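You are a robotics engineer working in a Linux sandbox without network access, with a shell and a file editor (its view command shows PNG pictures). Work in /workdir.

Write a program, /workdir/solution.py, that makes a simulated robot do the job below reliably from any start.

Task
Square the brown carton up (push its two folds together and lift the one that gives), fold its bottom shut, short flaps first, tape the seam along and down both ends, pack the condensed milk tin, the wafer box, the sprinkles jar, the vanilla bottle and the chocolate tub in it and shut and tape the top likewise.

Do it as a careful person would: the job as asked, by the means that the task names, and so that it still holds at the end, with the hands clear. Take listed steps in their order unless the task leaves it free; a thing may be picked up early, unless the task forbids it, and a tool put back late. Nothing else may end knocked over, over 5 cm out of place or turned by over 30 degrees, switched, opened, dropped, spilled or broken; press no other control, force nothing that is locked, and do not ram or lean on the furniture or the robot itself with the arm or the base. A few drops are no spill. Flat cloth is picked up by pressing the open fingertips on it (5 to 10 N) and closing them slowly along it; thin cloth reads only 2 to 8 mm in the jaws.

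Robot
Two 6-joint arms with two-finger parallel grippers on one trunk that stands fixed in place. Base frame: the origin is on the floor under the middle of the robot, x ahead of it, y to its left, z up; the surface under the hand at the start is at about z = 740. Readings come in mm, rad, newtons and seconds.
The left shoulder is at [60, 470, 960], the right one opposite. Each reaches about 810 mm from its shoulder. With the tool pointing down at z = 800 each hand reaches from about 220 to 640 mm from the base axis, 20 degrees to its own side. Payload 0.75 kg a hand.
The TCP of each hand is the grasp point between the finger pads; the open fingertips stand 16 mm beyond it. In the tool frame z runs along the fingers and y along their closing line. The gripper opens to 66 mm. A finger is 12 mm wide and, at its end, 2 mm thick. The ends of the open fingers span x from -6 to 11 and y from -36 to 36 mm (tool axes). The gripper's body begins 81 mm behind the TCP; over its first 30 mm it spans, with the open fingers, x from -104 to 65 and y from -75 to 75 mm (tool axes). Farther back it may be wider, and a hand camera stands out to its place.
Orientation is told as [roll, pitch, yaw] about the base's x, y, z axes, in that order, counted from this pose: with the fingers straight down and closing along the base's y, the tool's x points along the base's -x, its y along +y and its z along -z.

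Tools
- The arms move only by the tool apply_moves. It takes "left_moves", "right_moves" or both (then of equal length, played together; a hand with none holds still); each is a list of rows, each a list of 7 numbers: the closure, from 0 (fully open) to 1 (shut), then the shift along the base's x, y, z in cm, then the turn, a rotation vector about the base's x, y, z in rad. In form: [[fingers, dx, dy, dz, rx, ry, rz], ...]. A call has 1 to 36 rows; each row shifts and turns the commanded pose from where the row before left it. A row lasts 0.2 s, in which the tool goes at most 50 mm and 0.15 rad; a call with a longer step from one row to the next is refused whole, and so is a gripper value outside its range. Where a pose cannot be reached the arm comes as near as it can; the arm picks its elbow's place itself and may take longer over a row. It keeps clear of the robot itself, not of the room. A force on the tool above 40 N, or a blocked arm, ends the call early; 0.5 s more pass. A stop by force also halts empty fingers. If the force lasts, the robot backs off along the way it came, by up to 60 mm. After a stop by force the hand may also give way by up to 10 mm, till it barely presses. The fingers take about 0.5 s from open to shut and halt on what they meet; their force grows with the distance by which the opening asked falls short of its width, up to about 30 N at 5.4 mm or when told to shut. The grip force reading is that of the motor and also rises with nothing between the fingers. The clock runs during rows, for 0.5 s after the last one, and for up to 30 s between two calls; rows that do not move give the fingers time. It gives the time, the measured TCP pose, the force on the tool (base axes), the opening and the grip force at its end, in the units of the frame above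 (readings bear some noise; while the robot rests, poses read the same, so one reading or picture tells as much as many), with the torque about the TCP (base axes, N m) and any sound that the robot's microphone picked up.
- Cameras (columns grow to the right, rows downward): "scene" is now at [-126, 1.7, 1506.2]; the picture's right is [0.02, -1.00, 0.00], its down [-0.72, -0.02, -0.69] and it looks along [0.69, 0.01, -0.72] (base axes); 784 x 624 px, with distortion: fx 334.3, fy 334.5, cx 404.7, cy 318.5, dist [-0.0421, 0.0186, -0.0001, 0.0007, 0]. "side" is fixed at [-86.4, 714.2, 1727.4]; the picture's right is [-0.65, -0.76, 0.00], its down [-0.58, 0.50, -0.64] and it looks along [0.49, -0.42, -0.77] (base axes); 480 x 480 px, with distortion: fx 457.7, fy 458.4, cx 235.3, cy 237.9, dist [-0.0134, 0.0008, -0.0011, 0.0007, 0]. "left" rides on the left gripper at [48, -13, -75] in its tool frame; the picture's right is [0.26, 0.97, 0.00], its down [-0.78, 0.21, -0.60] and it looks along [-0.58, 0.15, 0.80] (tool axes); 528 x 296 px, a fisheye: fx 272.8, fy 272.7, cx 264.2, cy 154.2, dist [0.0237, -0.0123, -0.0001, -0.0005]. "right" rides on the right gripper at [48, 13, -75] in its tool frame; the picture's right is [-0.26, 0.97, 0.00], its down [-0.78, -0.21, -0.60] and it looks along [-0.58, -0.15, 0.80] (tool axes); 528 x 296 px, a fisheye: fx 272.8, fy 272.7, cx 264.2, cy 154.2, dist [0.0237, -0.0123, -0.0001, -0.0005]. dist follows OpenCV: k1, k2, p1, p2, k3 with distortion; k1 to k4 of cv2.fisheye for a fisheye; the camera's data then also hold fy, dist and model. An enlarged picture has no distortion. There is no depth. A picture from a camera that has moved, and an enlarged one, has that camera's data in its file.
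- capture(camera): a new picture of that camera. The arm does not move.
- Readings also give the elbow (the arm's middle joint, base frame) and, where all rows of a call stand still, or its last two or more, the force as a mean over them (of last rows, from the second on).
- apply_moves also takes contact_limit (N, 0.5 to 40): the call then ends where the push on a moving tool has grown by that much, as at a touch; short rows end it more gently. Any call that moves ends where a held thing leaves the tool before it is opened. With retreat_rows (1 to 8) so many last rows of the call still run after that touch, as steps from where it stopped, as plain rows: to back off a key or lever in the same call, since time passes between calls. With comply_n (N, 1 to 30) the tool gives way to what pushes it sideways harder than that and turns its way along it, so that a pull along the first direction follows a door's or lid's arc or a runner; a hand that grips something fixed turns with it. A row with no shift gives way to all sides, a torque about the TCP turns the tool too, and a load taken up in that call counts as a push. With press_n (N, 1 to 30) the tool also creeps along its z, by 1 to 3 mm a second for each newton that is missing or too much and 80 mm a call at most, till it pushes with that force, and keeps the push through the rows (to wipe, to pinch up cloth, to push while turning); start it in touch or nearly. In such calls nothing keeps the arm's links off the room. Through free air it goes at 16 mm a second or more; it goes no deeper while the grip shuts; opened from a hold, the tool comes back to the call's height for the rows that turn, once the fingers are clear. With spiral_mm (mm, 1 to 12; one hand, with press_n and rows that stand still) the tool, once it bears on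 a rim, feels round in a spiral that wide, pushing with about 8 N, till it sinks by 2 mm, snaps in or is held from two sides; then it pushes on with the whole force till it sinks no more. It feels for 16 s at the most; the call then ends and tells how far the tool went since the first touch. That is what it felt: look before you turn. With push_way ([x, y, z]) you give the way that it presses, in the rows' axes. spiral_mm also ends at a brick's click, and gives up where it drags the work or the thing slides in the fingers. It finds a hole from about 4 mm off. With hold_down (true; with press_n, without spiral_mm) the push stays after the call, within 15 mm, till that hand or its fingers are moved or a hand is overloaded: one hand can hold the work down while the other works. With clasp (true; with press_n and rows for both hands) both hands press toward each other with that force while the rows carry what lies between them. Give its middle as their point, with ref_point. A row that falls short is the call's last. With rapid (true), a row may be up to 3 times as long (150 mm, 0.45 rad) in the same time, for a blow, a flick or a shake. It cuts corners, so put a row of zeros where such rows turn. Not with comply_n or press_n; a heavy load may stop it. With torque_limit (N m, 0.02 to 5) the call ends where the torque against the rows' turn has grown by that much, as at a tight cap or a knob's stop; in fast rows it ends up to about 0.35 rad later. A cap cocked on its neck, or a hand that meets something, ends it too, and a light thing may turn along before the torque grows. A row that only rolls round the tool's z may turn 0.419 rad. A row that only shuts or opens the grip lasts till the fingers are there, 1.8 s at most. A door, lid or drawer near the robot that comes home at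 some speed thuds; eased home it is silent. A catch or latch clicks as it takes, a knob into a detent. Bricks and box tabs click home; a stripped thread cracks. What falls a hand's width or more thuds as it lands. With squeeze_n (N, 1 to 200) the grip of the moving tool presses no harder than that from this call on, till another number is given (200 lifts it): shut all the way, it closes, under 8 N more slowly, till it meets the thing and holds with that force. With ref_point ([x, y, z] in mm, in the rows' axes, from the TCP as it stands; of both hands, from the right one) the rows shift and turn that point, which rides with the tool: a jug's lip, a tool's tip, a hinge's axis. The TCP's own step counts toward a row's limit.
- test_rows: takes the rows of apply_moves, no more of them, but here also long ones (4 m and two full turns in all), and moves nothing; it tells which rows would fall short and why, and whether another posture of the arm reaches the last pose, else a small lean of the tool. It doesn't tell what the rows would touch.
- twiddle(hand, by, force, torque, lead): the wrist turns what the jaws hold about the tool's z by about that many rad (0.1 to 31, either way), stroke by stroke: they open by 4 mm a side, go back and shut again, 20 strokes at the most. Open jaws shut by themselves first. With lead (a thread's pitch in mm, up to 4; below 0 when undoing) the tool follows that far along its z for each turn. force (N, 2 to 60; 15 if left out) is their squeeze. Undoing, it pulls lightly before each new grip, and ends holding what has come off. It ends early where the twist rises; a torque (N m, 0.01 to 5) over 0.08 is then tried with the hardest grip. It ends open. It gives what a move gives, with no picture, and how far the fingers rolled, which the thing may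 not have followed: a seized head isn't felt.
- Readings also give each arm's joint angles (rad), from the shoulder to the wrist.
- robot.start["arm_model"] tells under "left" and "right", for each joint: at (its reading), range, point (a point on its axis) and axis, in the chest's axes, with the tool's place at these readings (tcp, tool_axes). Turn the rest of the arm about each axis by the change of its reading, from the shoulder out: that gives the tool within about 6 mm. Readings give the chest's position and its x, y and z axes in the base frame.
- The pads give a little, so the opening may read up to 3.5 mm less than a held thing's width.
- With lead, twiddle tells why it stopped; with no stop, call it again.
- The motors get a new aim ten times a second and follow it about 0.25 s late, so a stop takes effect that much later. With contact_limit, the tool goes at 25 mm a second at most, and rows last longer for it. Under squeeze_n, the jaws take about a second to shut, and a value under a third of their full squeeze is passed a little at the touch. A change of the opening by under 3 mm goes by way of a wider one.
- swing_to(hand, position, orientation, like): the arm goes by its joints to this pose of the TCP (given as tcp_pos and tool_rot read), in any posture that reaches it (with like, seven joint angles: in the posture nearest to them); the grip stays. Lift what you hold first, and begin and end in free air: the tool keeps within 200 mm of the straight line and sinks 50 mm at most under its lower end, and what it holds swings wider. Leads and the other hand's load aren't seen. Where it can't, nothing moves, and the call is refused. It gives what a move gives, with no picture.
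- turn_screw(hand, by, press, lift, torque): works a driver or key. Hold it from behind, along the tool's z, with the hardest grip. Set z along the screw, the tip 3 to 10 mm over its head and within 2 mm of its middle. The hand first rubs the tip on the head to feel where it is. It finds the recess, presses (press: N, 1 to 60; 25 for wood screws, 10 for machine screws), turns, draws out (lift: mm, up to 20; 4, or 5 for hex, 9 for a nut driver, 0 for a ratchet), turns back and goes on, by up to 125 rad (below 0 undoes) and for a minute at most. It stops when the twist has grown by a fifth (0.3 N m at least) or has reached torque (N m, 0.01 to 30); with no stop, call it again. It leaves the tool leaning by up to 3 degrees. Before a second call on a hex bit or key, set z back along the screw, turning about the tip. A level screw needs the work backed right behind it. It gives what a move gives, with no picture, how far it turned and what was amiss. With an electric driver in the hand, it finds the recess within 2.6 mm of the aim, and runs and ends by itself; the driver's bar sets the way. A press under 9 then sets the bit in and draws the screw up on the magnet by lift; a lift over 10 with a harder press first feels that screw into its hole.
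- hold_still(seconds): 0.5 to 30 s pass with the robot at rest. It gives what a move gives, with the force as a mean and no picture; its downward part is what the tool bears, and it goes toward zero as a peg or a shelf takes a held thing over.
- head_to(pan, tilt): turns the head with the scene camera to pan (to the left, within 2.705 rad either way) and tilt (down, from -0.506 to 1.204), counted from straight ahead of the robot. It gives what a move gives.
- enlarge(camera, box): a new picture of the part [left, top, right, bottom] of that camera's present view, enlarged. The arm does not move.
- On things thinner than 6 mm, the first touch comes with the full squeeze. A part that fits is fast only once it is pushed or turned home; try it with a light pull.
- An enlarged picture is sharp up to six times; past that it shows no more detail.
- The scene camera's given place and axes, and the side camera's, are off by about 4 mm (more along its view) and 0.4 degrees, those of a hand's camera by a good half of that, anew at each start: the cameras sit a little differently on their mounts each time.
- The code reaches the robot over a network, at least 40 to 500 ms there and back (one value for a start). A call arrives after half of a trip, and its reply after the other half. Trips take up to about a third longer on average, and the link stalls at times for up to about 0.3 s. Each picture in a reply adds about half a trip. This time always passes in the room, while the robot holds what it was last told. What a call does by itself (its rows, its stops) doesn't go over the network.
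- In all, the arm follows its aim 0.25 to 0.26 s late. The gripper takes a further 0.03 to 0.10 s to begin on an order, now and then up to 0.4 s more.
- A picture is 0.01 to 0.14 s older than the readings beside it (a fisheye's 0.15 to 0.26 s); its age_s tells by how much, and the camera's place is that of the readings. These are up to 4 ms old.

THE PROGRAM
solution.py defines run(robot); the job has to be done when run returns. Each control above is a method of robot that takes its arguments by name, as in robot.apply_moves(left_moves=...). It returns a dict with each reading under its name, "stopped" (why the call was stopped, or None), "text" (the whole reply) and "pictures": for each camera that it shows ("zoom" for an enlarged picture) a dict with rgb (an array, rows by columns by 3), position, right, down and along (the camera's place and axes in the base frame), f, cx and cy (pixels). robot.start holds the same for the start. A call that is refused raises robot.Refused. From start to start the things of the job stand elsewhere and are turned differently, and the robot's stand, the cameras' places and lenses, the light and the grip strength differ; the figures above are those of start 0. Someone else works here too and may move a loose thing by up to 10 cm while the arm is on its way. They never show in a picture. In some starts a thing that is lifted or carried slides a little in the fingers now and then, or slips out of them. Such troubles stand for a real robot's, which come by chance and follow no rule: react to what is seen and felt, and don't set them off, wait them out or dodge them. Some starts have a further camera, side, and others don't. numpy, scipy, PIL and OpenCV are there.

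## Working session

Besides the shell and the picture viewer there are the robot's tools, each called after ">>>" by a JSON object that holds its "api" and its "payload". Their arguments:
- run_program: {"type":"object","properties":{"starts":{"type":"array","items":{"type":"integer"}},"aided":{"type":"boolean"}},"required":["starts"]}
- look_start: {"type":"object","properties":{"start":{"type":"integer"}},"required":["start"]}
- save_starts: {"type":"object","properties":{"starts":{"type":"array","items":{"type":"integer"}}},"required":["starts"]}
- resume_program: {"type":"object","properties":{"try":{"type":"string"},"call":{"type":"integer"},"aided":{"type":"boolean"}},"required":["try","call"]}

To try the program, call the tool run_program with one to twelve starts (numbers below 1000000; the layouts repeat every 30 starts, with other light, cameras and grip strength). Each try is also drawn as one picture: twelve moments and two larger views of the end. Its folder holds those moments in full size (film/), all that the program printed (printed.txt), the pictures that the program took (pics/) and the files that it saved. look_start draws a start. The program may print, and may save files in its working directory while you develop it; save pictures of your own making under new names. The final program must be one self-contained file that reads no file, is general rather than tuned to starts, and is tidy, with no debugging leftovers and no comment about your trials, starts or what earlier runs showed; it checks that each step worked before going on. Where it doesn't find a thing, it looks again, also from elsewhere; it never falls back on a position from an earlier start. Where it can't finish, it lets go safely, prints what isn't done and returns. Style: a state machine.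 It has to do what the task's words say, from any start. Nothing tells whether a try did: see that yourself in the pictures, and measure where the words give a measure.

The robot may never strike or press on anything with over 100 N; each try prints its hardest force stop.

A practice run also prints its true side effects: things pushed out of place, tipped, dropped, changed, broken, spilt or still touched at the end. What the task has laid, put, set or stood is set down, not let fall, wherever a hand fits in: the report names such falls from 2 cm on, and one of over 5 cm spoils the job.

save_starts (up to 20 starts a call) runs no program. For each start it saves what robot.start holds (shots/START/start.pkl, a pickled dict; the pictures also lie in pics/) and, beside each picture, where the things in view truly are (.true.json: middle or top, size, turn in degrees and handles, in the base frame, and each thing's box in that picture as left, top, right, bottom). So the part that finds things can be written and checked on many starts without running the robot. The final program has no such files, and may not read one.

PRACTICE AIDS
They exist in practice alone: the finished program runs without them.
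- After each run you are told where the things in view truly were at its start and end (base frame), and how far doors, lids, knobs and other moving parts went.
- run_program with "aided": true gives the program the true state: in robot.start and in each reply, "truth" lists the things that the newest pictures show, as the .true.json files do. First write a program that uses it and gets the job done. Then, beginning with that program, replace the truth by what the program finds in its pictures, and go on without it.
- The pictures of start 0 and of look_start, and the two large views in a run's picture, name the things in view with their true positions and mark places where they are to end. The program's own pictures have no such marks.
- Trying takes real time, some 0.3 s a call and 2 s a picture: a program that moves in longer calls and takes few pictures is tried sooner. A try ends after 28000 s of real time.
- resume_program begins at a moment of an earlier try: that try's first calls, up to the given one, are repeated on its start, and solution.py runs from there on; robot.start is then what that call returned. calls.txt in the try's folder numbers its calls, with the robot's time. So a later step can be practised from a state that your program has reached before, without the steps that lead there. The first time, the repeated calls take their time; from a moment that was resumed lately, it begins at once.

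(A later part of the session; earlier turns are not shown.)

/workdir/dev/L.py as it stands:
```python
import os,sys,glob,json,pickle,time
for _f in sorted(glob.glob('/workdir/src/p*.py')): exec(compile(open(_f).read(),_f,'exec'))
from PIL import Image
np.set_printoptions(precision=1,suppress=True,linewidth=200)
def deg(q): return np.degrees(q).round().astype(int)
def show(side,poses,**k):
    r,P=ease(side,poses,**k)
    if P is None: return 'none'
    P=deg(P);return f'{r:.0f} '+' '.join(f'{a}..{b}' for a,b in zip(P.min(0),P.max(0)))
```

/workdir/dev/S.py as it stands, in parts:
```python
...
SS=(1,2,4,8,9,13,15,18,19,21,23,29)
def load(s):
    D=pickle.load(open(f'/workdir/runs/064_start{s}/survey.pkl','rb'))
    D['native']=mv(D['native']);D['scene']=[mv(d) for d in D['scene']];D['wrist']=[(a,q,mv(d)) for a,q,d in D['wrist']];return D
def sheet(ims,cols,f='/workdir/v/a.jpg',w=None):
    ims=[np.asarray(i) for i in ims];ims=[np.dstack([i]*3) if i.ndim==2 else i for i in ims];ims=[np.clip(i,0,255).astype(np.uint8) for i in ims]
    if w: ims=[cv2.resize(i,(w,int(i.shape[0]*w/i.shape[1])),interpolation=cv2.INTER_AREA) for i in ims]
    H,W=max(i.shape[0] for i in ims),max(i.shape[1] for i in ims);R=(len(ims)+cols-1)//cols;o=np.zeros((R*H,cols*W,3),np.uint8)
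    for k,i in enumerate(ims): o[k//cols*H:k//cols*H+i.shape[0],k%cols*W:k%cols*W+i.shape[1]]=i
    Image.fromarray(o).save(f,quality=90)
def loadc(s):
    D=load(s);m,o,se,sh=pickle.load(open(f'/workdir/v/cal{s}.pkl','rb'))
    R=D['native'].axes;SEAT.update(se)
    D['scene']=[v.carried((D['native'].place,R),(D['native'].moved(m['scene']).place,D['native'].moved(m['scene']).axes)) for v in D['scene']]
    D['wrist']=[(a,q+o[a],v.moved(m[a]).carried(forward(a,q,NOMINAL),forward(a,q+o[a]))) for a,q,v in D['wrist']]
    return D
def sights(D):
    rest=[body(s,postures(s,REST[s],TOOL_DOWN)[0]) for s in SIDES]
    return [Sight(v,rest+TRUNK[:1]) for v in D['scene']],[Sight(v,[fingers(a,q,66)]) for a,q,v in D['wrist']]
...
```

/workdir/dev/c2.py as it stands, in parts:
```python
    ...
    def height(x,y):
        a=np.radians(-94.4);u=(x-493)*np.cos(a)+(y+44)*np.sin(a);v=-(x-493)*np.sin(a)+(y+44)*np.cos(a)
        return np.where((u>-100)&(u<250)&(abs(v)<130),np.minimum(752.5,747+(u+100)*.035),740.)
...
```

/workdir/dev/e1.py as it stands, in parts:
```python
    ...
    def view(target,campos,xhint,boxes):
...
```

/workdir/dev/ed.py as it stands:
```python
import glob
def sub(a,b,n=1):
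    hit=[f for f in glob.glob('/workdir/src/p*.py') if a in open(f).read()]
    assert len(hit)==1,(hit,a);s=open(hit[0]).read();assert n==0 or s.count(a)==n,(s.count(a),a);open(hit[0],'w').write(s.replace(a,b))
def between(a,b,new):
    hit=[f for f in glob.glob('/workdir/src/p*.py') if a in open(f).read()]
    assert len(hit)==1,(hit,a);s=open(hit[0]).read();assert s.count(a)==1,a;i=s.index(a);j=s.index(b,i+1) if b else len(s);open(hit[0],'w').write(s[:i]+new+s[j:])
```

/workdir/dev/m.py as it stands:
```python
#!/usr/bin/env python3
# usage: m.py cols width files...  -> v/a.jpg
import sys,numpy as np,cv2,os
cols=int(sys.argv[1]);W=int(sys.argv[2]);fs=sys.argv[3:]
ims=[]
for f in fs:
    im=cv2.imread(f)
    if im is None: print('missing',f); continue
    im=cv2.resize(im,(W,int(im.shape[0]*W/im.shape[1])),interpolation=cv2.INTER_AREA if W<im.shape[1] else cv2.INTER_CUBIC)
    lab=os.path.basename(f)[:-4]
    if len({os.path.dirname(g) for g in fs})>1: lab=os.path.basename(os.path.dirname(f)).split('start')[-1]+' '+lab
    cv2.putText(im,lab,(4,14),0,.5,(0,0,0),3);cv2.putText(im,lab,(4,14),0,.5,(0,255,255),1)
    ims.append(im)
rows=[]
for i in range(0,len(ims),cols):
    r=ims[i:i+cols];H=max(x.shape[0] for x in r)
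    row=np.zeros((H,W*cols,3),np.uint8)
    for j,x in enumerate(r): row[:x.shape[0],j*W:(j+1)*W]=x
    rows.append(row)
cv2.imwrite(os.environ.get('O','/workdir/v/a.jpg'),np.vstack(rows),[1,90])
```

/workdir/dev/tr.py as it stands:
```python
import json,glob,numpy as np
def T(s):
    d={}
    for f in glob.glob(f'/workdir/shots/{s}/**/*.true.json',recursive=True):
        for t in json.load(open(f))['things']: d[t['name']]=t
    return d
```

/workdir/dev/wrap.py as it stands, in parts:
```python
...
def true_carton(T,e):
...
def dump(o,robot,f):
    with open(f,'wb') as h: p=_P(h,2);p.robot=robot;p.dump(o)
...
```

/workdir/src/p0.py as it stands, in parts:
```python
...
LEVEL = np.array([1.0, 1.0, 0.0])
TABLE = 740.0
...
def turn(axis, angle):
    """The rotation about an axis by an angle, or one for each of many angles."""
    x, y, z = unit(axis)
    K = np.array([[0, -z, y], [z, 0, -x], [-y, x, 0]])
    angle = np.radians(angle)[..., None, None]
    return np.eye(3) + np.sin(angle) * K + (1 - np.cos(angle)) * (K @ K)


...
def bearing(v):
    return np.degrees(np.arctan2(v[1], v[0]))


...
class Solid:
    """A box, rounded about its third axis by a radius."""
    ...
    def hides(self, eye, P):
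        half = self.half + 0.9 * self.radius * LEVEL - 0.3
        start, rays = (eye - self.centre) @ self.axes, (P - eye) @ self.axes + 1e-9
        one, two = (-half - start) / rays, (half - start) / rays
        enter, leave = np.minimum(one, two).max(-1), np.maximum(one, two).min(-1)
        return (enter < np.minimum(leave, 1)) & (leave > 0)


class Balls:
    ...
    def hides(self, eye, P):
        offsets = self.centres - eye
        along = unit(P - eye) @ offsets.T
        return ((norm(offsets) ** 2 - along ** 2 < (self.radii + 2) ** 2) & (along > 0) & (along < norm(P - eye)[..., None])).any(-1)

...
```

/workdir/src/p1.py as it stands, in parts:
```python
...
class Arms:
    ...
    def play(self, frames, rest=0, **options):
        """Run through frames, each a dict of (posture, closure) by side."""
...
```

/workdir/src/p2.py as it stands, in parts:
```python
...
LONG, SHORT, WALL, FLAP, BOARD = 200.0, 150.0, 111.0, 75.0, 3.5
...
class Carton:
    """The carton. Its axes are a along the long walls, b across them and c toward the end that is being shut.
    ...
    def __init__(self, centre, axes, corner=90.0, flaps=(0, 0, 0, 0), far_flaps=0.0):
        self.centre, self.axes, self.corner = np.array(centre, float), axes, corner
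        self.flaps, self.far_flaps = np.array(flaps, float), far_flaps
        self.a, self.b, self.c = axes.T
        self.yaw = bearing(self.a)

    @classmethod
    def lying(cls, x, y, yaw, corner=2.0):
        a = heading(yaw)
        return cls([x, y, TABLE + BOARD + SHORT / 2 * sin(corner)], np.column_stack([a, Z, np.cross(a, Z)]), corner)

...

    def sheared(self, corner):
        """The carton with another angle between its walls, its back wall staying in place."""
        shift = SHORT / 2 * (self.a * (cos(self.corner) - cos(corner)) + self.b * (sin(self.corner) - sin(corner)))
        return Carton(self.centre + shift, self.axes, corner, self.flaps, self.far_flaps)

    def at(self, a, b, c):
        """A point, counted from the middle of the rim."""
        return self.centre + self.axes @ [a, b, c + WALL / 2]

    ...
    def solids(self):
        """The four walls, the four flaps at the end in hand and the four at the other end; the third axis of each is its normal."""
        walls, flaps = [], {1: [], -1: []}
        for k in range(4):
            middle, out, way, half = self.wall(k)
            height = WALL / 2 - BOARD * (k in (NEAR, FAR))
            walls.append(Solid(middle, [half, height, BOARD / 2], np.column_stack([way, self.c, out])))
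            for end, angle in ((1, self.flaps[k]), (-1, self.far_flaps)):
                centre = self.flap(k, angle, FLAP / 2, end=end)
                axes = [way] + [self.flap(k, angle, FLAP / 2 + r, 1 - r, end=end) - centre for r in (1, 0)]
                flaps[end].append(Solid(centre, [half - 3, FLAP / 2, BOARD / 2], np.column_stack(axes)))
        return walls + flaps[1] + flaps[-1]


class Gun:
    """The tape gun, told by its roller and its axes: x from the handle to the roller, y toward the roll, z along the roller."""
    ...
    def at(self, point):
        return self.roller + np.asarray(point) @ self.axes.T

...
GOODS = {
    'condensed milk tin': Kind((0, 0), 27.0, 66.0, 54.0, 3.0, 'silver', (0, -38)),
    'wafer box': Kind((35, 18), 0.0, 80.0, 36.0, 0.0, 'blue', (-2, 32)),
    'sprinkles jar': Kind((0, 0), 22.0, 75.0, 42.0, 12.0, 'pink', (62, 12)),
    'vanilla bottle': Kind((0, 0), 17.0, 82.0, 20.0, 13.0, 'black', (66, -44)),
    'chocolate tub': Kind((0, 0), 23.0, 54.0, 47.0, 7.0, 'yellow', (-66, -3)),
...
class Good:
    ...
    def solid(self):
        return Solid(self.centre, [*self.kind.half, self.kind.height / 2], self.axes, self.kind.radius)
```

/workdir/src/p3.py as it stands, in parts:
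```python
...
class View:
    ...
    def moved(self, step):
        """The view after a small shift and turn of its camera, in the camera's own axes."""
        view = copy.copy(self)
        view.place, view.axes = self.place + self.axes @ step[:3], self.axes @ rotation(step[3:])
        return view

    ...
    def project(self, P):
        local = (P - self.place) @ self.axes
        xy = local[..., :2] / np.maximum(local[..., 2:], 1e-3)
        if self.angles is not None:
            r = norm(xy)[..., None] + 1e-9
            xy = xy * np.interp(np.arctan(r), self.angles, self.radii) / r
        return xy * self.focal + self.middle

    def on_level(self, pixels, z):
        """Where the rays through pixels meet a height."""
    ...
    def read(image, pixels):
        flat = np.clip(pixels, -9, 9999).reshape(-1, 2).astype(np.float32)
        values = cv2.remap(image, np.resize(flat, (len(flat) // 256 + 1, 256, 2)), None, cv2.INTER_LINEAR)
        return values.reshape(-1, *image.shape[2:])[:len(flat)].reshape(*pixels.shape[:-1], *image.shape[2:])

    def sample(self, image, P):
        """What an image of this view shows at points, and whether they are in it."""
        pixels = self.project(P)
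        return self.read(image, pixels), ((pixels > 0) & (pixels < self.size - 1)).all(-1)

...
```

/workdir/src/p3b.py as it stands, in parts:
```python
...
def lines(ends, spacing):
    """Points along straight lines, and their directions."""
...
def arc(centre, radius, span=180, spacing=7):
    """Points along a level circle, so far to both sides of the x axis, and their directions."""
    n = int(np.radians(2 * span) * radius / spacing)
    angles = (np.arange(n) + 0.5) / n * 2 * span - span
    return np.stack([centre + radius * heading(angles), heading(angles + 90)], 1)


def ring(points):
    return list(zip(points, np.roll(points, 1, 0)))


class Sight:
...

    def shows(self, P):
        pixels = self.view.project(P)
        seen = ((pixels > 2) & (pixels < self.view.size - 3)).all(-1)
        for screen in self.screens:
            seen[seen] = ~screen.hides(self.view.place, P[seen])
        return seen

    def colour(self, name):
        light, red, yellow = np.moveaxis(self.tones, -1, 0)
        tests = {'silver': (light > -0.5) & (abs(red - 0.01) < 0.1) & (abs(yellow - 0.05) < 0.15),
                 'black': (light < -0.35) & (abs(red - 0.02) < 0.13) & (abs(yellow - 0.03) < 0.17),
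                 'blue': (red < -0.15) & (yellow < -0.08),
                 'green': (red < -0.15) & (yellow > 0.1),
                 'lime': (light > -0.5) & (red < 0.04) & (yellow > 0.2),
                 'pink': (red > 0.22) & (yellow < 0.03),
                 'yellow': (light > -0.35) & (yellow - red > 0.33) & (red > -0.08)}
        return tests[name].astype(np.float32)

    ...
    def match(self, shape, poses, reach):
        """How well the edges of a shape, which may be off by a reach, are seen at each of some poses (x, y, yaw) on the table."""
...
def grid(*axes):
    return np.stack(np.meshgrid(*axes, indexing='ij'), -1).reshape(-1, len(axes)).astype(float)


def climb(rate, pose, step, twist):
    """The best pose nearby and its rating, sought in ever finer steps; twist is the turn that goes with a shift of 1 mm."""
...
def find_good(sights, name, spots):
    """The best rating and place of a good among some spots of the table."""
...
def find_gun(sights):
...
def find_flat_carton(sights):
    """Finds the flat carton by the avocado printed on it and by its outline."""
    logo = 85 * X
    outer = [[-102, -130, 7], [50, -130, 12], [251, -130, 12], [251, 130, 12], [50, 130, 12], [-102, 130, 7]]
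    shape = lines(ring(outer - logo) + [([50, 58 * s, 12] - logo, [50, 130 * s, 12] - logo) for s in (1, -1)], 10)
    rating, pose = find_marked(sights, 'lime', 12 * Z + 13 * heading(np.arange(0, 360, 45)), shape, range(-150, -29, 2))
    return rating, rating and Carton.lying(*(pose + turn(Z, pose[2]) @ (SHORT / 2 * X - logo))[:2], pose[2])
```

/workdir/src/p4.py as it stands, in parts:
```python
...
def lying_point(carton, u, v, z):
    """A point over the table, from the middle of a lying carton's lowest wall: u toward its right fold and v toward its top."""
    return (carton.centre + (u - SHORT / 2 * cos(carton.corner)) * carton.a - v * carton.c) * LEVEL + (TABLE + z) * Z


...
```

```bash
cd /workdir && cat >> src/p3b.py <<'E'


def board_edges(carton):
    """Points along the edges of all boards of a carton, their directions, and the number of each one's board."""
    square = np.array([[1, 1, 1], [-1, 1, 1], [-1, -1, 1], [1, -1, 1]]) * [9, 5, 1]
    local = lines(ring(square) + ring(square * [1, 1, -1]), 1) / [[9, 5, 1], [1, 1, 1]]
    boards = carton.solids()
    edges = [np.stack([board.centre + local[:, 0] * board.half @ board.axes.T, local[:, 1] @ board.axes.T], 1) for board in boards]
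    return np.vstack(edges), np.repeat(range(len(boards)), len(local)), boards


def fit_carton(sights, carton, reach, corners, play):
    """The rating and the carton that suits the pictures best: within a reach, with one of some corners, each flap within its play."""
    def shapes(carton, boards):
        edges, numbers, solids = board_edges(carton)
        edges = edges[np.isin(numbers, boards)]
        local = (edges - [carton.centre * LEVEL + TABLE * Z, 0 * Z]) @ turn(Z, carton.yaw)
        return [local[sight.shows(edges[:, 0], solids)] for sight in sights]

    def rate(found, poses, reach):
        return sum((len(shape) * (sight.match(shape, poses, reach) - 0.08) for sight, shape in zip(sights, found) if len(shape)), np.zeros(len(poses)))

    def shifted(carton, boards, reach):
        found, step = shapes(carton, boards), min(reach / 2, 4)
        span = np.arange(-reach, reach + 1, step)
        poses = carton.pose + grid(span, span, span[abs(span) < 25] / 2)
        rating, pose = climb(lambda poses, reach: rate(found, poses, reach), poses[rate([shape[::3] for shape in found], poses, step).argmax()], step / 2, 0.5)
        return rating, carton.moved(pose)

    def bent(carton, k, angles, reach):
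        choices = [carton.folded({k: angle}) for angle in angles]
        return max(choices, key=lambda one: rate(shapes(one, [4 + k]), one.pose[None], reach)[0])

    sure = [k for k in range(12) if not 4 <= k < 8 or play[k - 4] < 12]
    carton = max((shifted(carton.sheared(corner), sure, reach) for corner in corners), key=lambda choice: choice[0])[1]
    for k in np.flatnonzero(play):
        carton = bent(carton, k, carton.flaps[k] + np.arange(-play[k], play[k] + 1, 2.5), 1.5)
    corners = [corner for corner in carton.corner + np.arange(-3, 3.1, 1.5) if min(corners) <= corner <= max(corners)]
    rating, carton = max((shifted(carton.sheared(corner), range(12), 3) for corner in corners), key=lambda choice: choice[0])
    return 0.08 + rating / max(sum(map(len, shapes(carton, range(12)))), 1), carton
E
python3 - <<'E'
exec(open('dev/ed.py').read())
sub('def shows(self, P):','def shows(self, P, more=()):');sub('for screen in self.screens:','for screen in (*more, *self.screens):')
sub('''        self.yaw = bearing(self.a)
''','''        self.yaw = bearing(self.a)
        self.pose = np.r_[self.centre[:2], self.yaw]
''')
sub('''    def sheared(self, corner):''','''    def moved(self, pose):
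        return Carton([*pose[:2], self.centre[2]], turn(Z, pose[2] - self.yaw) @ self.axes, self.corner, self.flaps, self.far_flaps)

    def folded(self, angles):
        return Carton(self.centre, self.axes, self.corner, [angles.get(k, self.flaps[k]) for k in range(4)], self.far_flaps)

    def sheared(self, corner):''')
sub('''its back wall staying in place."""''','''its back wall staying in place, or the wall that it lies on."""''')
sub('return Carton(self.centre + shift, self.axes, corner','return Carton(self.centre + shift * (-1 if self.b[2] > 0.5 else 1), self.axes, corner')
E
cat >> dev/S.py <<'E'
def dots(v,P,im=None,k=2,col=(0,255,0)):
    im=cv2.resize(v.rgb,None,fx=k,fy=k,interpolation=cv2.INTER_CUBIC) if im is None else im
    for p in (v.project(P)+.5)*k-.5: cv2.circle(im,tuple(np.clip(p,-99,9999).round().astype(int).tolist()),1,col,-1)
    return im
def cdots(S,c,im=None,k=2,col=(0,0,255)):
    e,_,b=board_edges(c);return dots(S.view,e[S.shows(e[:,0],b),0],im,k,col)
E
cat > dev/v2.py <<'E'
exec(open('/workdir/dev/S.py').read())
for s in map(int,sys.argv[1:]):
    D=loadc(s);D['wrist']=[];A,B=sights(D);out=[]
    t=true_carton(D['truth'],Carton.lying(450,-150,-90));r,g=find_flat_carton(A);out.append(f'| box {r:.2f}{(g.centre-t.centre)[:2].round().astype(int)}{g.yaw-t.yaw:.1f}')
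    t0=time.time();r,g=fit_carton(A[2:3],g,16,[2],[0]*4);out.append(f'| box {r:.2f}{(g.centre-t.centre).round().astype(int)}{g.yaw-t.yaw:.1f} {t.corner:.1f}')
    print(s,*out,f't{time.time()-t0:.1f}',flush=True)
    if s==9:
        gun=find_gun(A)[1];im=cdots(A[2],g);sp=lambda *p:np.array(p)
        sh=np.vstack([arc(Gun.ROLL+54*Z,53),arc(Gun.ROLL+54*Z,38),arc(56*Z,12,spacing=4),lines([(sp(-288, y, z), sp(-172, y, z)) for y, z in ((24, 44), (45, 17))] + [(sp(-295, 25, z), sp(-295, 43, z)) for z in (15, 44)],7)])
        sheet([dots(A[2].view,gun.at(sh[:,0]-29*Z),im,col=(255,0,0))[300:]],1)
E
dev/par dev/v2.py
```

```text
1 | box 0.36[-4 -4]-0.1 | box 0.32[-3 -1 0]-0.1 2.0 t0.1
2 | box 0.35[-2 -2]0.4 | box 0.35[1 -2 0]-0.3 2.0 t0.0
4 | box 0.39[-3 -6]-0.4 | box 0.36[-3 -4 0]-0.4 2.0 t0.1
8 | box 0.43[-4 2]-0.1 | box 0.39[-4 3 0]-0.1 2.0 t0.1
9 | box 0.36[-4 -4]-2.0 | box 0.40[-2 -3 0]-0.5 2.0 t0.1
13 | box 0.45[2 0]-0.1 | box 0.45[2 -3 0]-0.1 2.0 t0.1
15 | box 0.43[4 2]0.5 | box 0.44[4 5 0]0.5 2.0 t0.1
18 | box 0.41[-1 0]-0.4 | box 0.42[0 -3 0]-0.4 2.0 t0.1
19 | box 0.44[-4 4]-0.1 | box 0.44[-4 2 0]-0.1 2.0 t0.1
21 | box 0.46[-3 -1]0.1 | box 0.45[-3 2 0]-0.1 2.0 t0.1
23 | box 0.42[4 5]0.0 | box 0.37[5 2 0]0.3 2.0 t0.1
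29 | box 0.46[1 2]0.3 | box 0.38[0 5 0]0.5 2.0 t0.1
```

View /workdir/v/a.jpg

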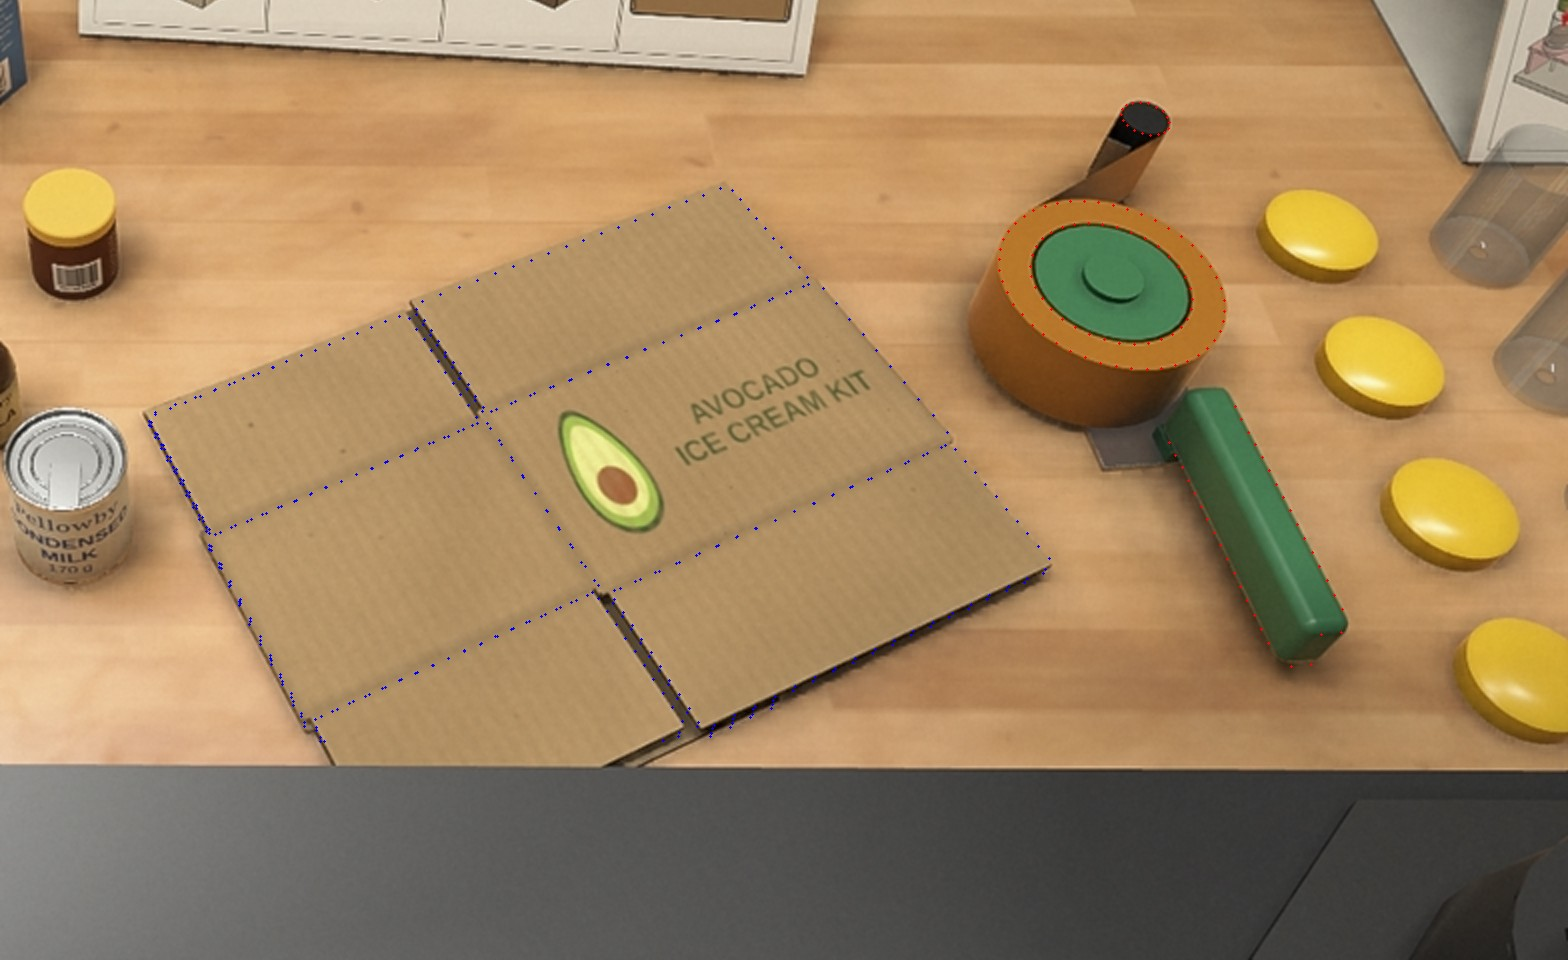

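```bash
cd /workdir && python3 - <<'E'
exec(open('/workdir/dev/S.py').read())
D=load(15);T=D['truth'];t=true_carton(T,Carton.lying(450,-150,-90));print(t.yaw)
for n,v in T.items():
    if 'wall' in n or 'flap' in n or n=='brown carton' or n=='inside': print(n,v.get('size'),((v['centre']-lying_point(t,0,0,0))@t.axes),v.get('yaw'))
P=[]
for s in SS:
    D=loadc(s);D['wrist']=[];A,B=sights(D);g=fit_carton(A[2:3],find_flat_carton(A)[1],16,[2],[0]*4)[1]
    u,v=np.meshgrid(np.arange(-115,265,.25),np.arange(140,-145,-.25));h=np.interp(u,[-100,50],[7,12.3])
    P.append(A[2].view.sample(A[2].view.rgb,lying_point(g,0,0,0)+u[...,None]*g.a-v[...,None]*g.c+h[...,None]*Z)[0])
im=np.mean(P,0);im=(im-im.mean((0,1)))*2+im.mean((0,1))
G=im[...,0]
for nm,r in (('wall',slice(400,450)),('topflap',slice(100,250)),('botflap',slice(850,1000))):
    d=np.gradient(G[r].mean(0));print(nm,[(round(-115+i/4,1),round(d[i],1)) for i in range(1,len(d)-1) if abs(d[i])>1.0 and abs(d[i])>=abs(d[max(i-3,0):i+4]).max() and not 700<i<1400])
for nm,r in (('short',slice(200,550)),('long',slice(950,1350))):
    d=np.gradient(G[:,r].mean(1));print(nm,[(round(140-i/4,1),round(d[i],1)) for i in range(1,len(d)-1) if abs(d[i])>1.0 and abs(d[i])>=abs(d[max(i-3,0):i+4]).max() and not 400<i<700])
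E
```

```text
-89.1033674356955
brown carton [200.0, 111.0, 4.0] [ 0.5  2.  -0.5] -89.0Traceback (most recent call last):
  File "<stdin>", line 4, in <module>
KeyError: 'centre'
```

```bash
cd /workdir && cat > dev/v4.py <<'E'
exec(open('/workdir/dev/S.py').read())
D=load(15);T=D['truth'];t=true_carton(T,Carton.lying(450,-150,-90))
for n,v in T.items():
    if 'wall' in n or 'bottom flap' in n: print(n,v.get('size'),((v['centre']-lying_point(t,0,0,0))@t.axes))
print(T['inside'])
P=[]
for s in SS:
    D=loadc(s);D['wrist']=[];A,B=sights(D);g=fit_carton(A[2:3],find_flat_carton(A)[1],16,[2],[0]*4)[1]
    u,v=np.meshgrid(np.arange(-115,265,.25),np.arange(140,-145,-.25));h=np.interp(u,[-100,50],[7,12.3])
    P.append(A[2].view.sample(A[2].view.rgb,lying_point(g,0,0,0)+u[...,None]*g.a-v[...,None]*g.c+h[...,None]*Z)[0])
im=np.mean(P,0);im=(im-im.mean((0,1)))*2+im.mean((0,1))
G=im[...,0]
for nm,r in (('wall',slice(400,450)),('topflap',slice(100,250)),('botflap',slice(850,1000))):
    d=np.gradient(G[r].mean(0));print(nm,[f'{-115+i/4:.1f}:{d[i]:.0f}' for i in range(1,len(d)-1) if abs(d[i])>1.0 and abs(d[i])>=abs(d[max(i-3,0):i+4]).max() and not 700<i<1400])
for nm,r in (('short',slice(200,550)),('long',slice(950,1350))):
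    d=np.gradient(G[:,r].mean(1));print(nm,[f'{140-i/4:.1f}:{d[i]:.0f}' for i in range(1,len(d)-1) if abs(d[i])>1.0 and abs(d[i])>=abs(d[max(i-3,0):i+4]).max() and not 400<i<700])
E
python3 dev/v4.py
```

```text
left wall None [-25.6   8.    0.1]
left bottom flap None [-25.    8.   90.1]
front bottom flap None [-0.   2.  93.5]
back wall None [149.5  11.1  -0.2]
back bottom flap None [150.   11.1  93.8]
right wall None [175.5   4.2   0.2]
right bottom flap None [175.1   4.2  90.2]
{'name': 'brown carton inside', 'top': [339.0, -147.0, 818.0], 'size': [188.0, 138.0], 'yaw': -89.0}
wall ['-106.2:-2', '-102.5:-11', '-101.0:4', '-99.0:2', '-96.0:4', '-79.2:-1', '-57.0:-1', '-41.2:-1', '-30.5:1', '-14.5:1', '5.2:-1', '38.5:1', '42.8:-1', '44.8:-1', '47.8:-1', '53.0:2', '240.8:-1', '248.5:-2', '250.2:5', '255.8:2']
topflap ['-102.2:-3', '-99.0:-10', '-97.2:15', '-95.5:-3', '-93.5:-5', '-92.0:5', '-59.8:1', '-55.5:-1', '-53.0:2', '-48.8:-1', '-37.5:1', '35.8:-1', '46.8:-26', '52.8:26', '56.5:-2', '58.0:4', '245.5:1', '247.0:-2', '248.2:1', '251.0:1']
botflap ['-110.8:2', '-108.8:1', '-101.8:-2', '-98.5:-8', '-97.0:7', '-95.5:-2', '-93.8:-5', '-92.2:5', '-15.0:1', '38.2:1', '46.8:-31', '51.0:-3', '52.8:31', '57.8:6', '246.8:-1', '252.0:1']
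short ['130.0:-2', '57.8:-1', '54.8:-1', '51.2:1', '-46.2:-2', '-52.8:1', '-126.0:-31', '-128.8:10', '-130.8:12', '-132.8:-9', '-135.5:14', '-137.5:6', '-140.5:1']
long ['134.0:-2', '60.0:-2', '55.0:2', '53.2:2', '-49.8:-1', '-52.2:-2', '-56.0:2', '-130.0:-30', '-136.8:15']
```

```bash
cd /workdir && python3 - <<'E'
exec(open('dev/ed.py').read())
sub('Solid(middle, [half, height, BOARD / 2]','Solid(middle, [half + 1.5, height, BOARD / 2]')
sub('''                 'pink':''','''                 'wood': (light > -0.8) & (red > -0.02) & (red < 0.45) & (yellow > 0.14) & (yellow < 0.62) & (red + yellow > 0.26),
                 'pink':''')
E
cat >> src/p3b.py <<'E'


class Room:
    """How high everything else on the table stands: space is free where a camera sees the bare table through it."""

    CELL, LOW = 6.0, np.array([190.0, -720.0, TABLE + 3])

    def __init__(self, sights, flat, known):
        cells = np.moveaxis(np.indices((99, 214, 21)), 0, -1) * self.CELL + self.LOW
        bare, covered = np.zeros((2, *cells.shape[:3]), np.float32)
        for sight in sights:
            votes = sight.view.sample(self.votes(sight, flat, known), cells)[0]
            bare += votes[..., 0]
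            covered += votes[..., 1]
        taken = (bare < 0.3 + 0.22 * covered) & (covered > 0.5)
        taken[..., 0] |= bare[..., 0] < 0.5
        standing = np.logical_and.accumulate(taken, -1)
        taken = standing | taken & (covered > 4.5)
        self.height = self.CELL * (taken * np.arange(1, 22)).max(-1) + 200 * standing[..., -1]
        self.elbow_room = self.CELL * (ndimage.distance_transform_edt(np.pad(~taken[..., :3].any(-1), 1))[1:-1, 1:-1] - 0.5)
        self.field = self.CELL * (ndimage.distance_transform_edt(self.CELL * np.arange(70) >= self.height[..., None]).astype(np.float32) - 0.5)

    @staticmethod
    def votes(sight, flat, known):
        """For each pixel: whether it shows the bare table, and whether it shows something unknown."""
        view, light = sight.view, np.ascontiguousarray(sight.tones[..., 0])
        ground = view.on_level(np.moveaxis(np.indices(view.size), 0, -1).swapaxes(0, 1), TABLE)
        rough = cv2.morphologyEx(light, cv2.MORPH_GRADIENT, np.ones((5, 5), np.uint8)) > 0.13
        bare = (sight.colour('wood') > 0) & ~ndimage.binary_dilation(rough, iterations=2) | flat.hides(view.place, ground)
        counts = sight.shows(ground, known)
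        if view.angles is not None:
            counts &= ~ndimage.binary_dilation(light < -1.0, iterations=6)
        return np.dstack([counts & bare, counts & ~bare & (ground[..., 0] > 275)]).astype(np.float32)

    def distance(self, P):
        return ndimage.map_coordinates(self.field, np.moveaxis((P - self.LOW) / self.CELL, -1, 0), order=1, mode='nearest')

    def bare_around(self, P):
        """How far around some points the table is bare."""
        return ndimage.map_coordinates(self.elbow_room, ((np.atleast_2d(P) - self.LOW) / self.CELL).T[:2], order=1)

    def solids(self):
        return [self]
E
cat > dev/v5.py <<'E'
exec(open('/workdir/dev/S.py').read())
for s in map(int,sys.argv[1:]):
    D=loadc(s);A,B=sights(D)
    if not os.path.exists(f'v/f{s}.pkl'):
        G={n:find_good(A+B,n,grid(range(200,730,6),range(-300,380,6),[0]))[1] for n in GOODS};pickle.dump((fit_carton(A[2:3],find_flat_carton(A)[1],16,[2],[0]*4)[1],find_gun(A)[1],G),open(f'v/f{s}.pkl','wb'))
    c,gun,G=pickle.load(open(f'v/f{s}.pkl','rb'));t0=time.time()
    fat=lambda x:Solid(x.centre,x.half+4,x.axes,x.radius)
    R=Room(A+B,Solid(c.centre,[180,8,135],c.axes),[fat(x) for x in gun.solids()+[g.solid() for g in G.values()]]);print(round(time.time()-t0),end=' ')
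    pickle.dump(R,open(f'v/room{s}.pkl','wb'))
    im=cv2.applyColorMap(np.clip(R.height*1.8,0,255).astype(np.uint8),cv2.COLORMAP_TURBO)[...,::-1]*(R.height>0)[...,None]
    im=cv2.resize(im,None,fx=3,fy=3,interpolation=0)
    for n,t in D['truth'].items():
        if n in GOODS or n in('sieve disc','crank paddle','lock knob'): cv2.circle(im,tuple(((t['centre']-R.LOW)/2+1)[1::-1].astype(int).tolist()),11 if n in GOODS else 3,(255,255,255),1)
    im=im.transpose(1,0,2)[::-1,::-1].copy();cv2.putText(im,str(s),(400,200),0,1,(255,255,255),2);Image.fromarray(im).save(f'v/r{s}.png')
E
dev/par dev/v5.py; dev/m.py 3 560 v/r{1,2,4,8,9,13,15,18,19,21,23,29}.png
```

```text
8 8 7 8 7 7 8 7 8 7 7 7 
```

View /workdir/v/a.jpg

```text
read_image /workdir/v/a.jpg failed: ret.returncode=1, ret.stderr=b'convert: the picture is 1680x4840 pixels; each side may be at most 4096\n'
```

```bash
cd /workdir && sed -i 's/im=im.transpose(1,0,2)\[::-1,::-1\]/im=im[::-1,::-1]/' dev/v5.py && dev/par dev/v5.py; dev/m.py 3 560 v/r{1,2,4,8,9,13,15,18,19,21,23,29}.png
```

```text
7 7 7 7 7 7 7 7 7 7 7 7 
```

View /workdir/v/a.jpg

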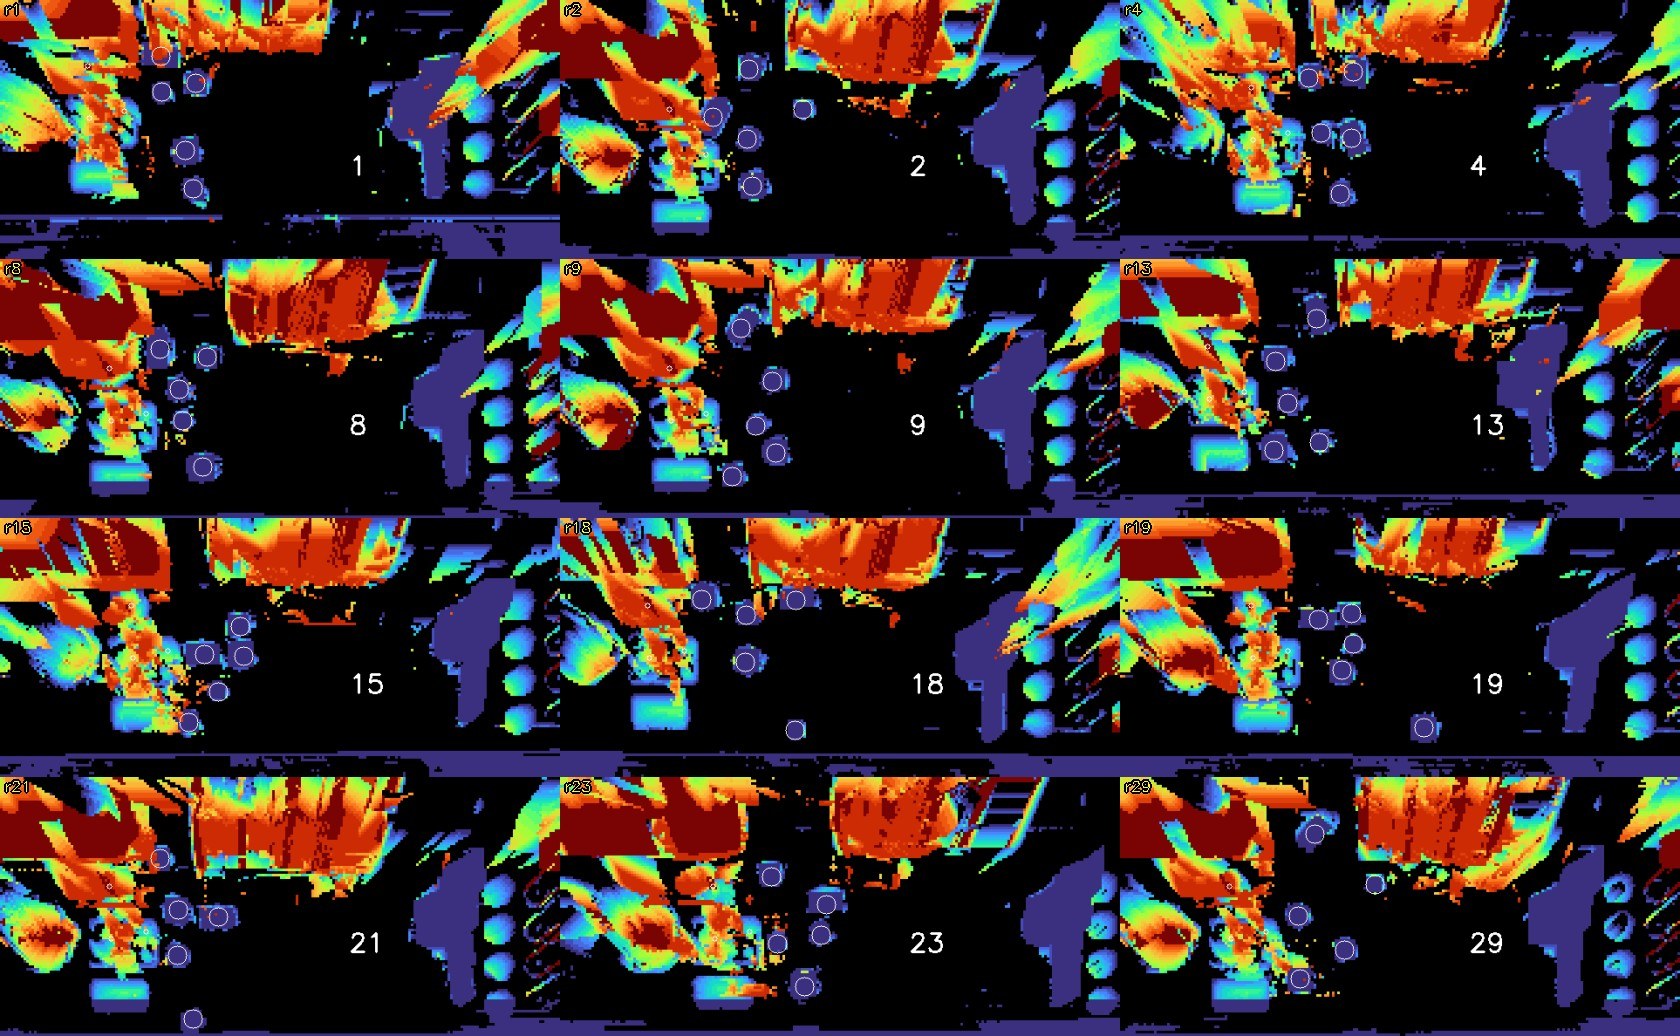

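```bash
cd /workdir && python3 - <<'E'
exec(open('dev/ed.py').read())
between('        taken = (bare < 0.3','        self.field = ','''        taken = (bare < 0.5) & (covered > 0.5)
        vacant = np.min([solid.distance(cells[..., 3, :]) for solid in known], 0) < 6
        footprint = taken[..., :3].all(-1) & ~vacant
        standing = np.logical_and.accumulate(taken, -1) & footprint[..., None]
        overhang = taken & (covered > 3.5) & (ndimage.binary_dilation(footprint, iterations=5) & ~vacant)[..., None]
        self.height = self.CELL * ((standing | overhang) * np.arange(1, 22)).max(-1) + 200 * standing[..., -1]
        open_table = np.pad((vacant | (bare[..., 0] > 0.5 + covered[..., 0] / 2)) & ~footprint, 1)
        self.elbow_room = self.CELL * (ndimage.distance_transform_edt(open_table)[1:-1, 1:-1] - 0.5)
''')
E
sed -i 's/^    im=cv2.resize(im,None/    im[(R.height==0)\&(R.elbow_room<0)]=90;im=cv2.resize(im,None/' dev/v5.py
dev/par dev/v5.py; dev/m.py 3 560 v/r{1,2,4,8,9,13,15,18,19,21,23,29}.png; python3 - <<'E'
exec(open('/workdir/dev/tr.py').read())
d={}
for s in range(30):
    t=T(s);o=np.array(t['oak peg board'].get('centre') or t['oak peg board']['top'])*[1,1,0]
    for n,v in t.items():
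        if 'carton ' not in n or 'leaf' in n: d.setdefault(n,[]).append([*(np.array(v.get('centre') or v['top'])-o),*(v.get('size') or [])])
for n,v in d.items():
    v=np.array(v);print(n,np.median(v,0).astype(int),np.ptp(v,axis=0)[:2].astype(int))
E
```

```text
7 7 7 7 7 7 7 7 7 7 7 8 Traceback (most recent call last):
  File "<stdin>", line 4, in <module>
KeyError: 'oak peg board'
```

View /workdir/v/a.jpg

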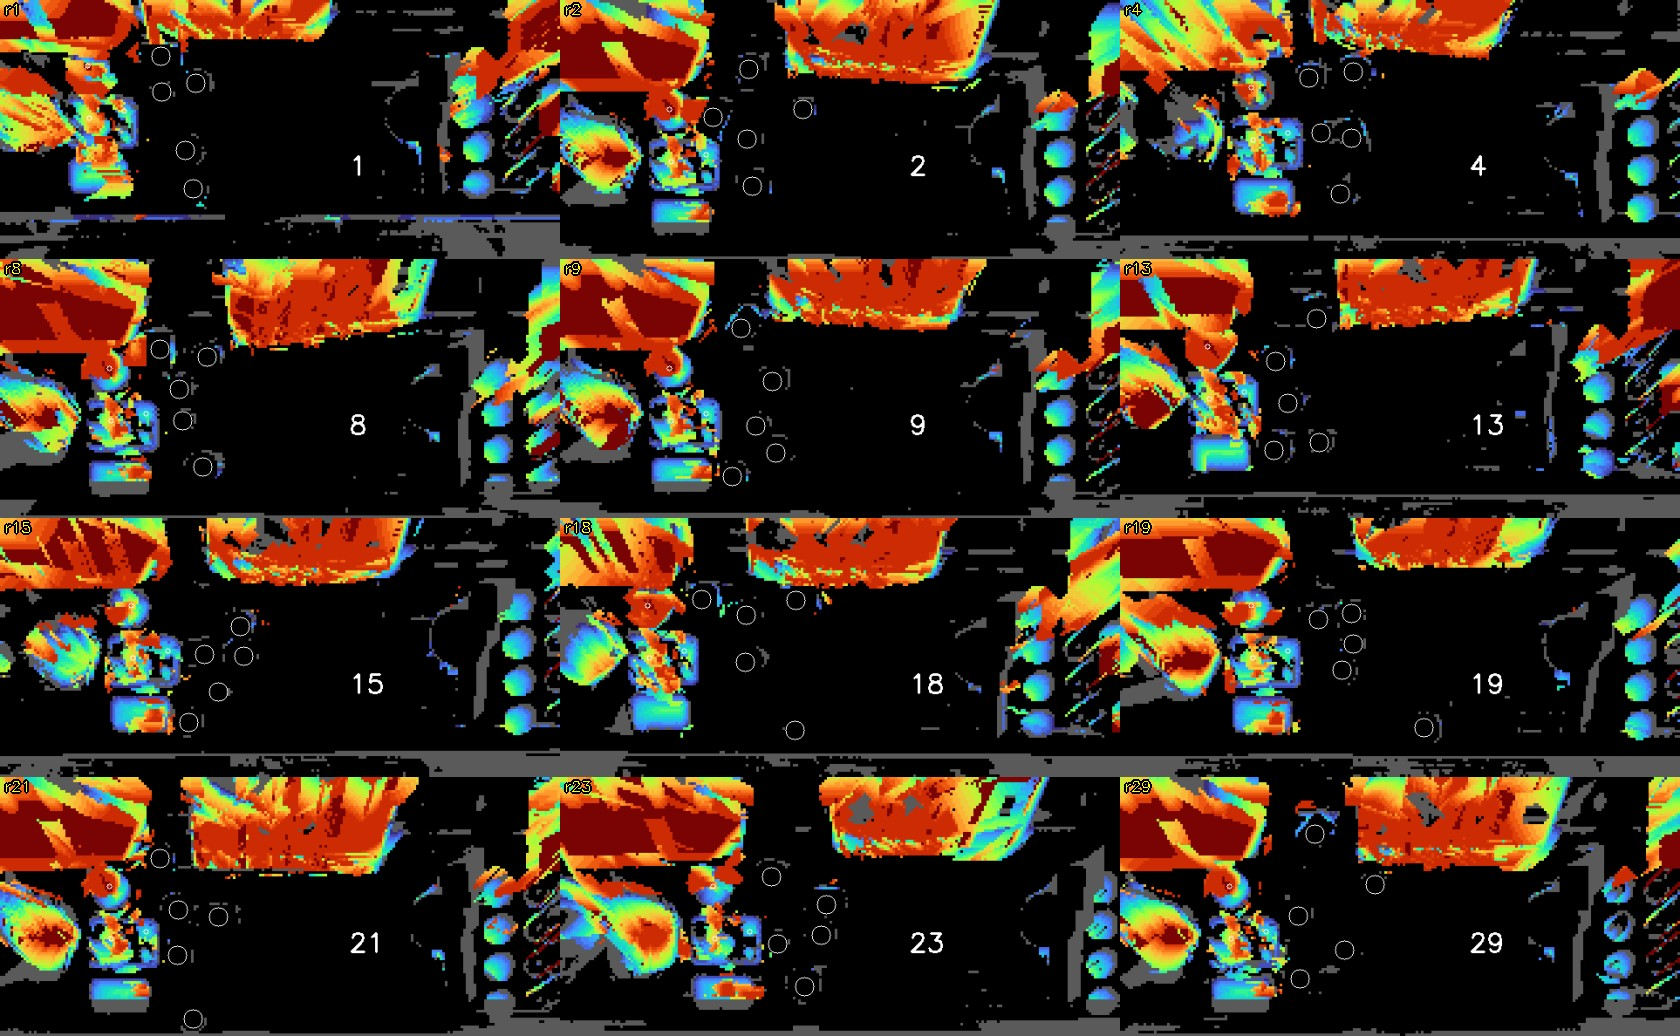

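```bash
cd /workdir && python3 - <<'E'
exec(open('dev/ed.py').read())
sub("""'wood': (light > -0.8) & (red > -0.02) & (red < 0.45) & (yellow > 0.14) & (yellow < 0.62) & (red + yellow > 0.26),""",
"""'wood': (light > -0.8) & (red < 0.45) & (yellow > 0.12) & (yellow < 0.58) & ((red > 0.05 + 0.25 * yellow) | glaring),""")
sub('''        tests = {'silver''','''        glaring = self.view.rgb[..., 0] > 243
        tests = {'silver''')
between('        vacant = np.min(','        self.field = ','''        vacant = np.min([solid.distance(cells[..., 3, :]) for solid in known], 0) < 8
        footprint = large(taken[..., :3].all(-1) & ~vacant, 40)
        standing = np.logical_and.accumulate(taken, -1) & footprint[..., None]
        overhang = taken & (covered > 3.5) & (ndimage.binary_dilation(footprint, iterations=4) & ~vacant)[..., None]
        self.height = self.CELL * ((standing | overhang) * np.arange(1, 22)).max(-1)
        self.height[ndimage.uniform_filter(1.0 * (self.height > 100), (11, 25)) > 0.7] = 330
        unsafe = large((bare[..., 0] < 0.5 + covered[..., 0] / 2) & ~vacant, 60) | ndimage.binary_fill_holes(footprint)
        unsafe[:np.flatnonzero(np.r_[True, unsafe[1:17].mean(1) > 0.5])[-1] + 1] = True
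        self.elbow_room = self.CELL * (ndimage.distance_transform_edt(~unsafe) - 0.5)
''')
sub('''class Room:''','''def large(mask, area):
    """The parts of a mask that are larger than an area."""
    labels = ndimage.label(mask, np.ones((3, 3)))[0]
    return mask & (np.bincount(labels.ravel()) > area)[labels]


class Room:''')
sub("bare = (sight.colour('wood') > 0) & ~ndimage.binary_dilation(rough, iterations=2) |","bare = large((sight.colour('wood') > 0) & ~ndimage.binary_dilation(rough, iterations=2), 60) |")
E
dev/par dev/v5.py; dev/m.py 3 500 v/r{1,2,4,8,9,13,15,18,19,21,23,29}.png
```

```text
8 7 7 7 8 8 8 7 8 7 8 7 
```

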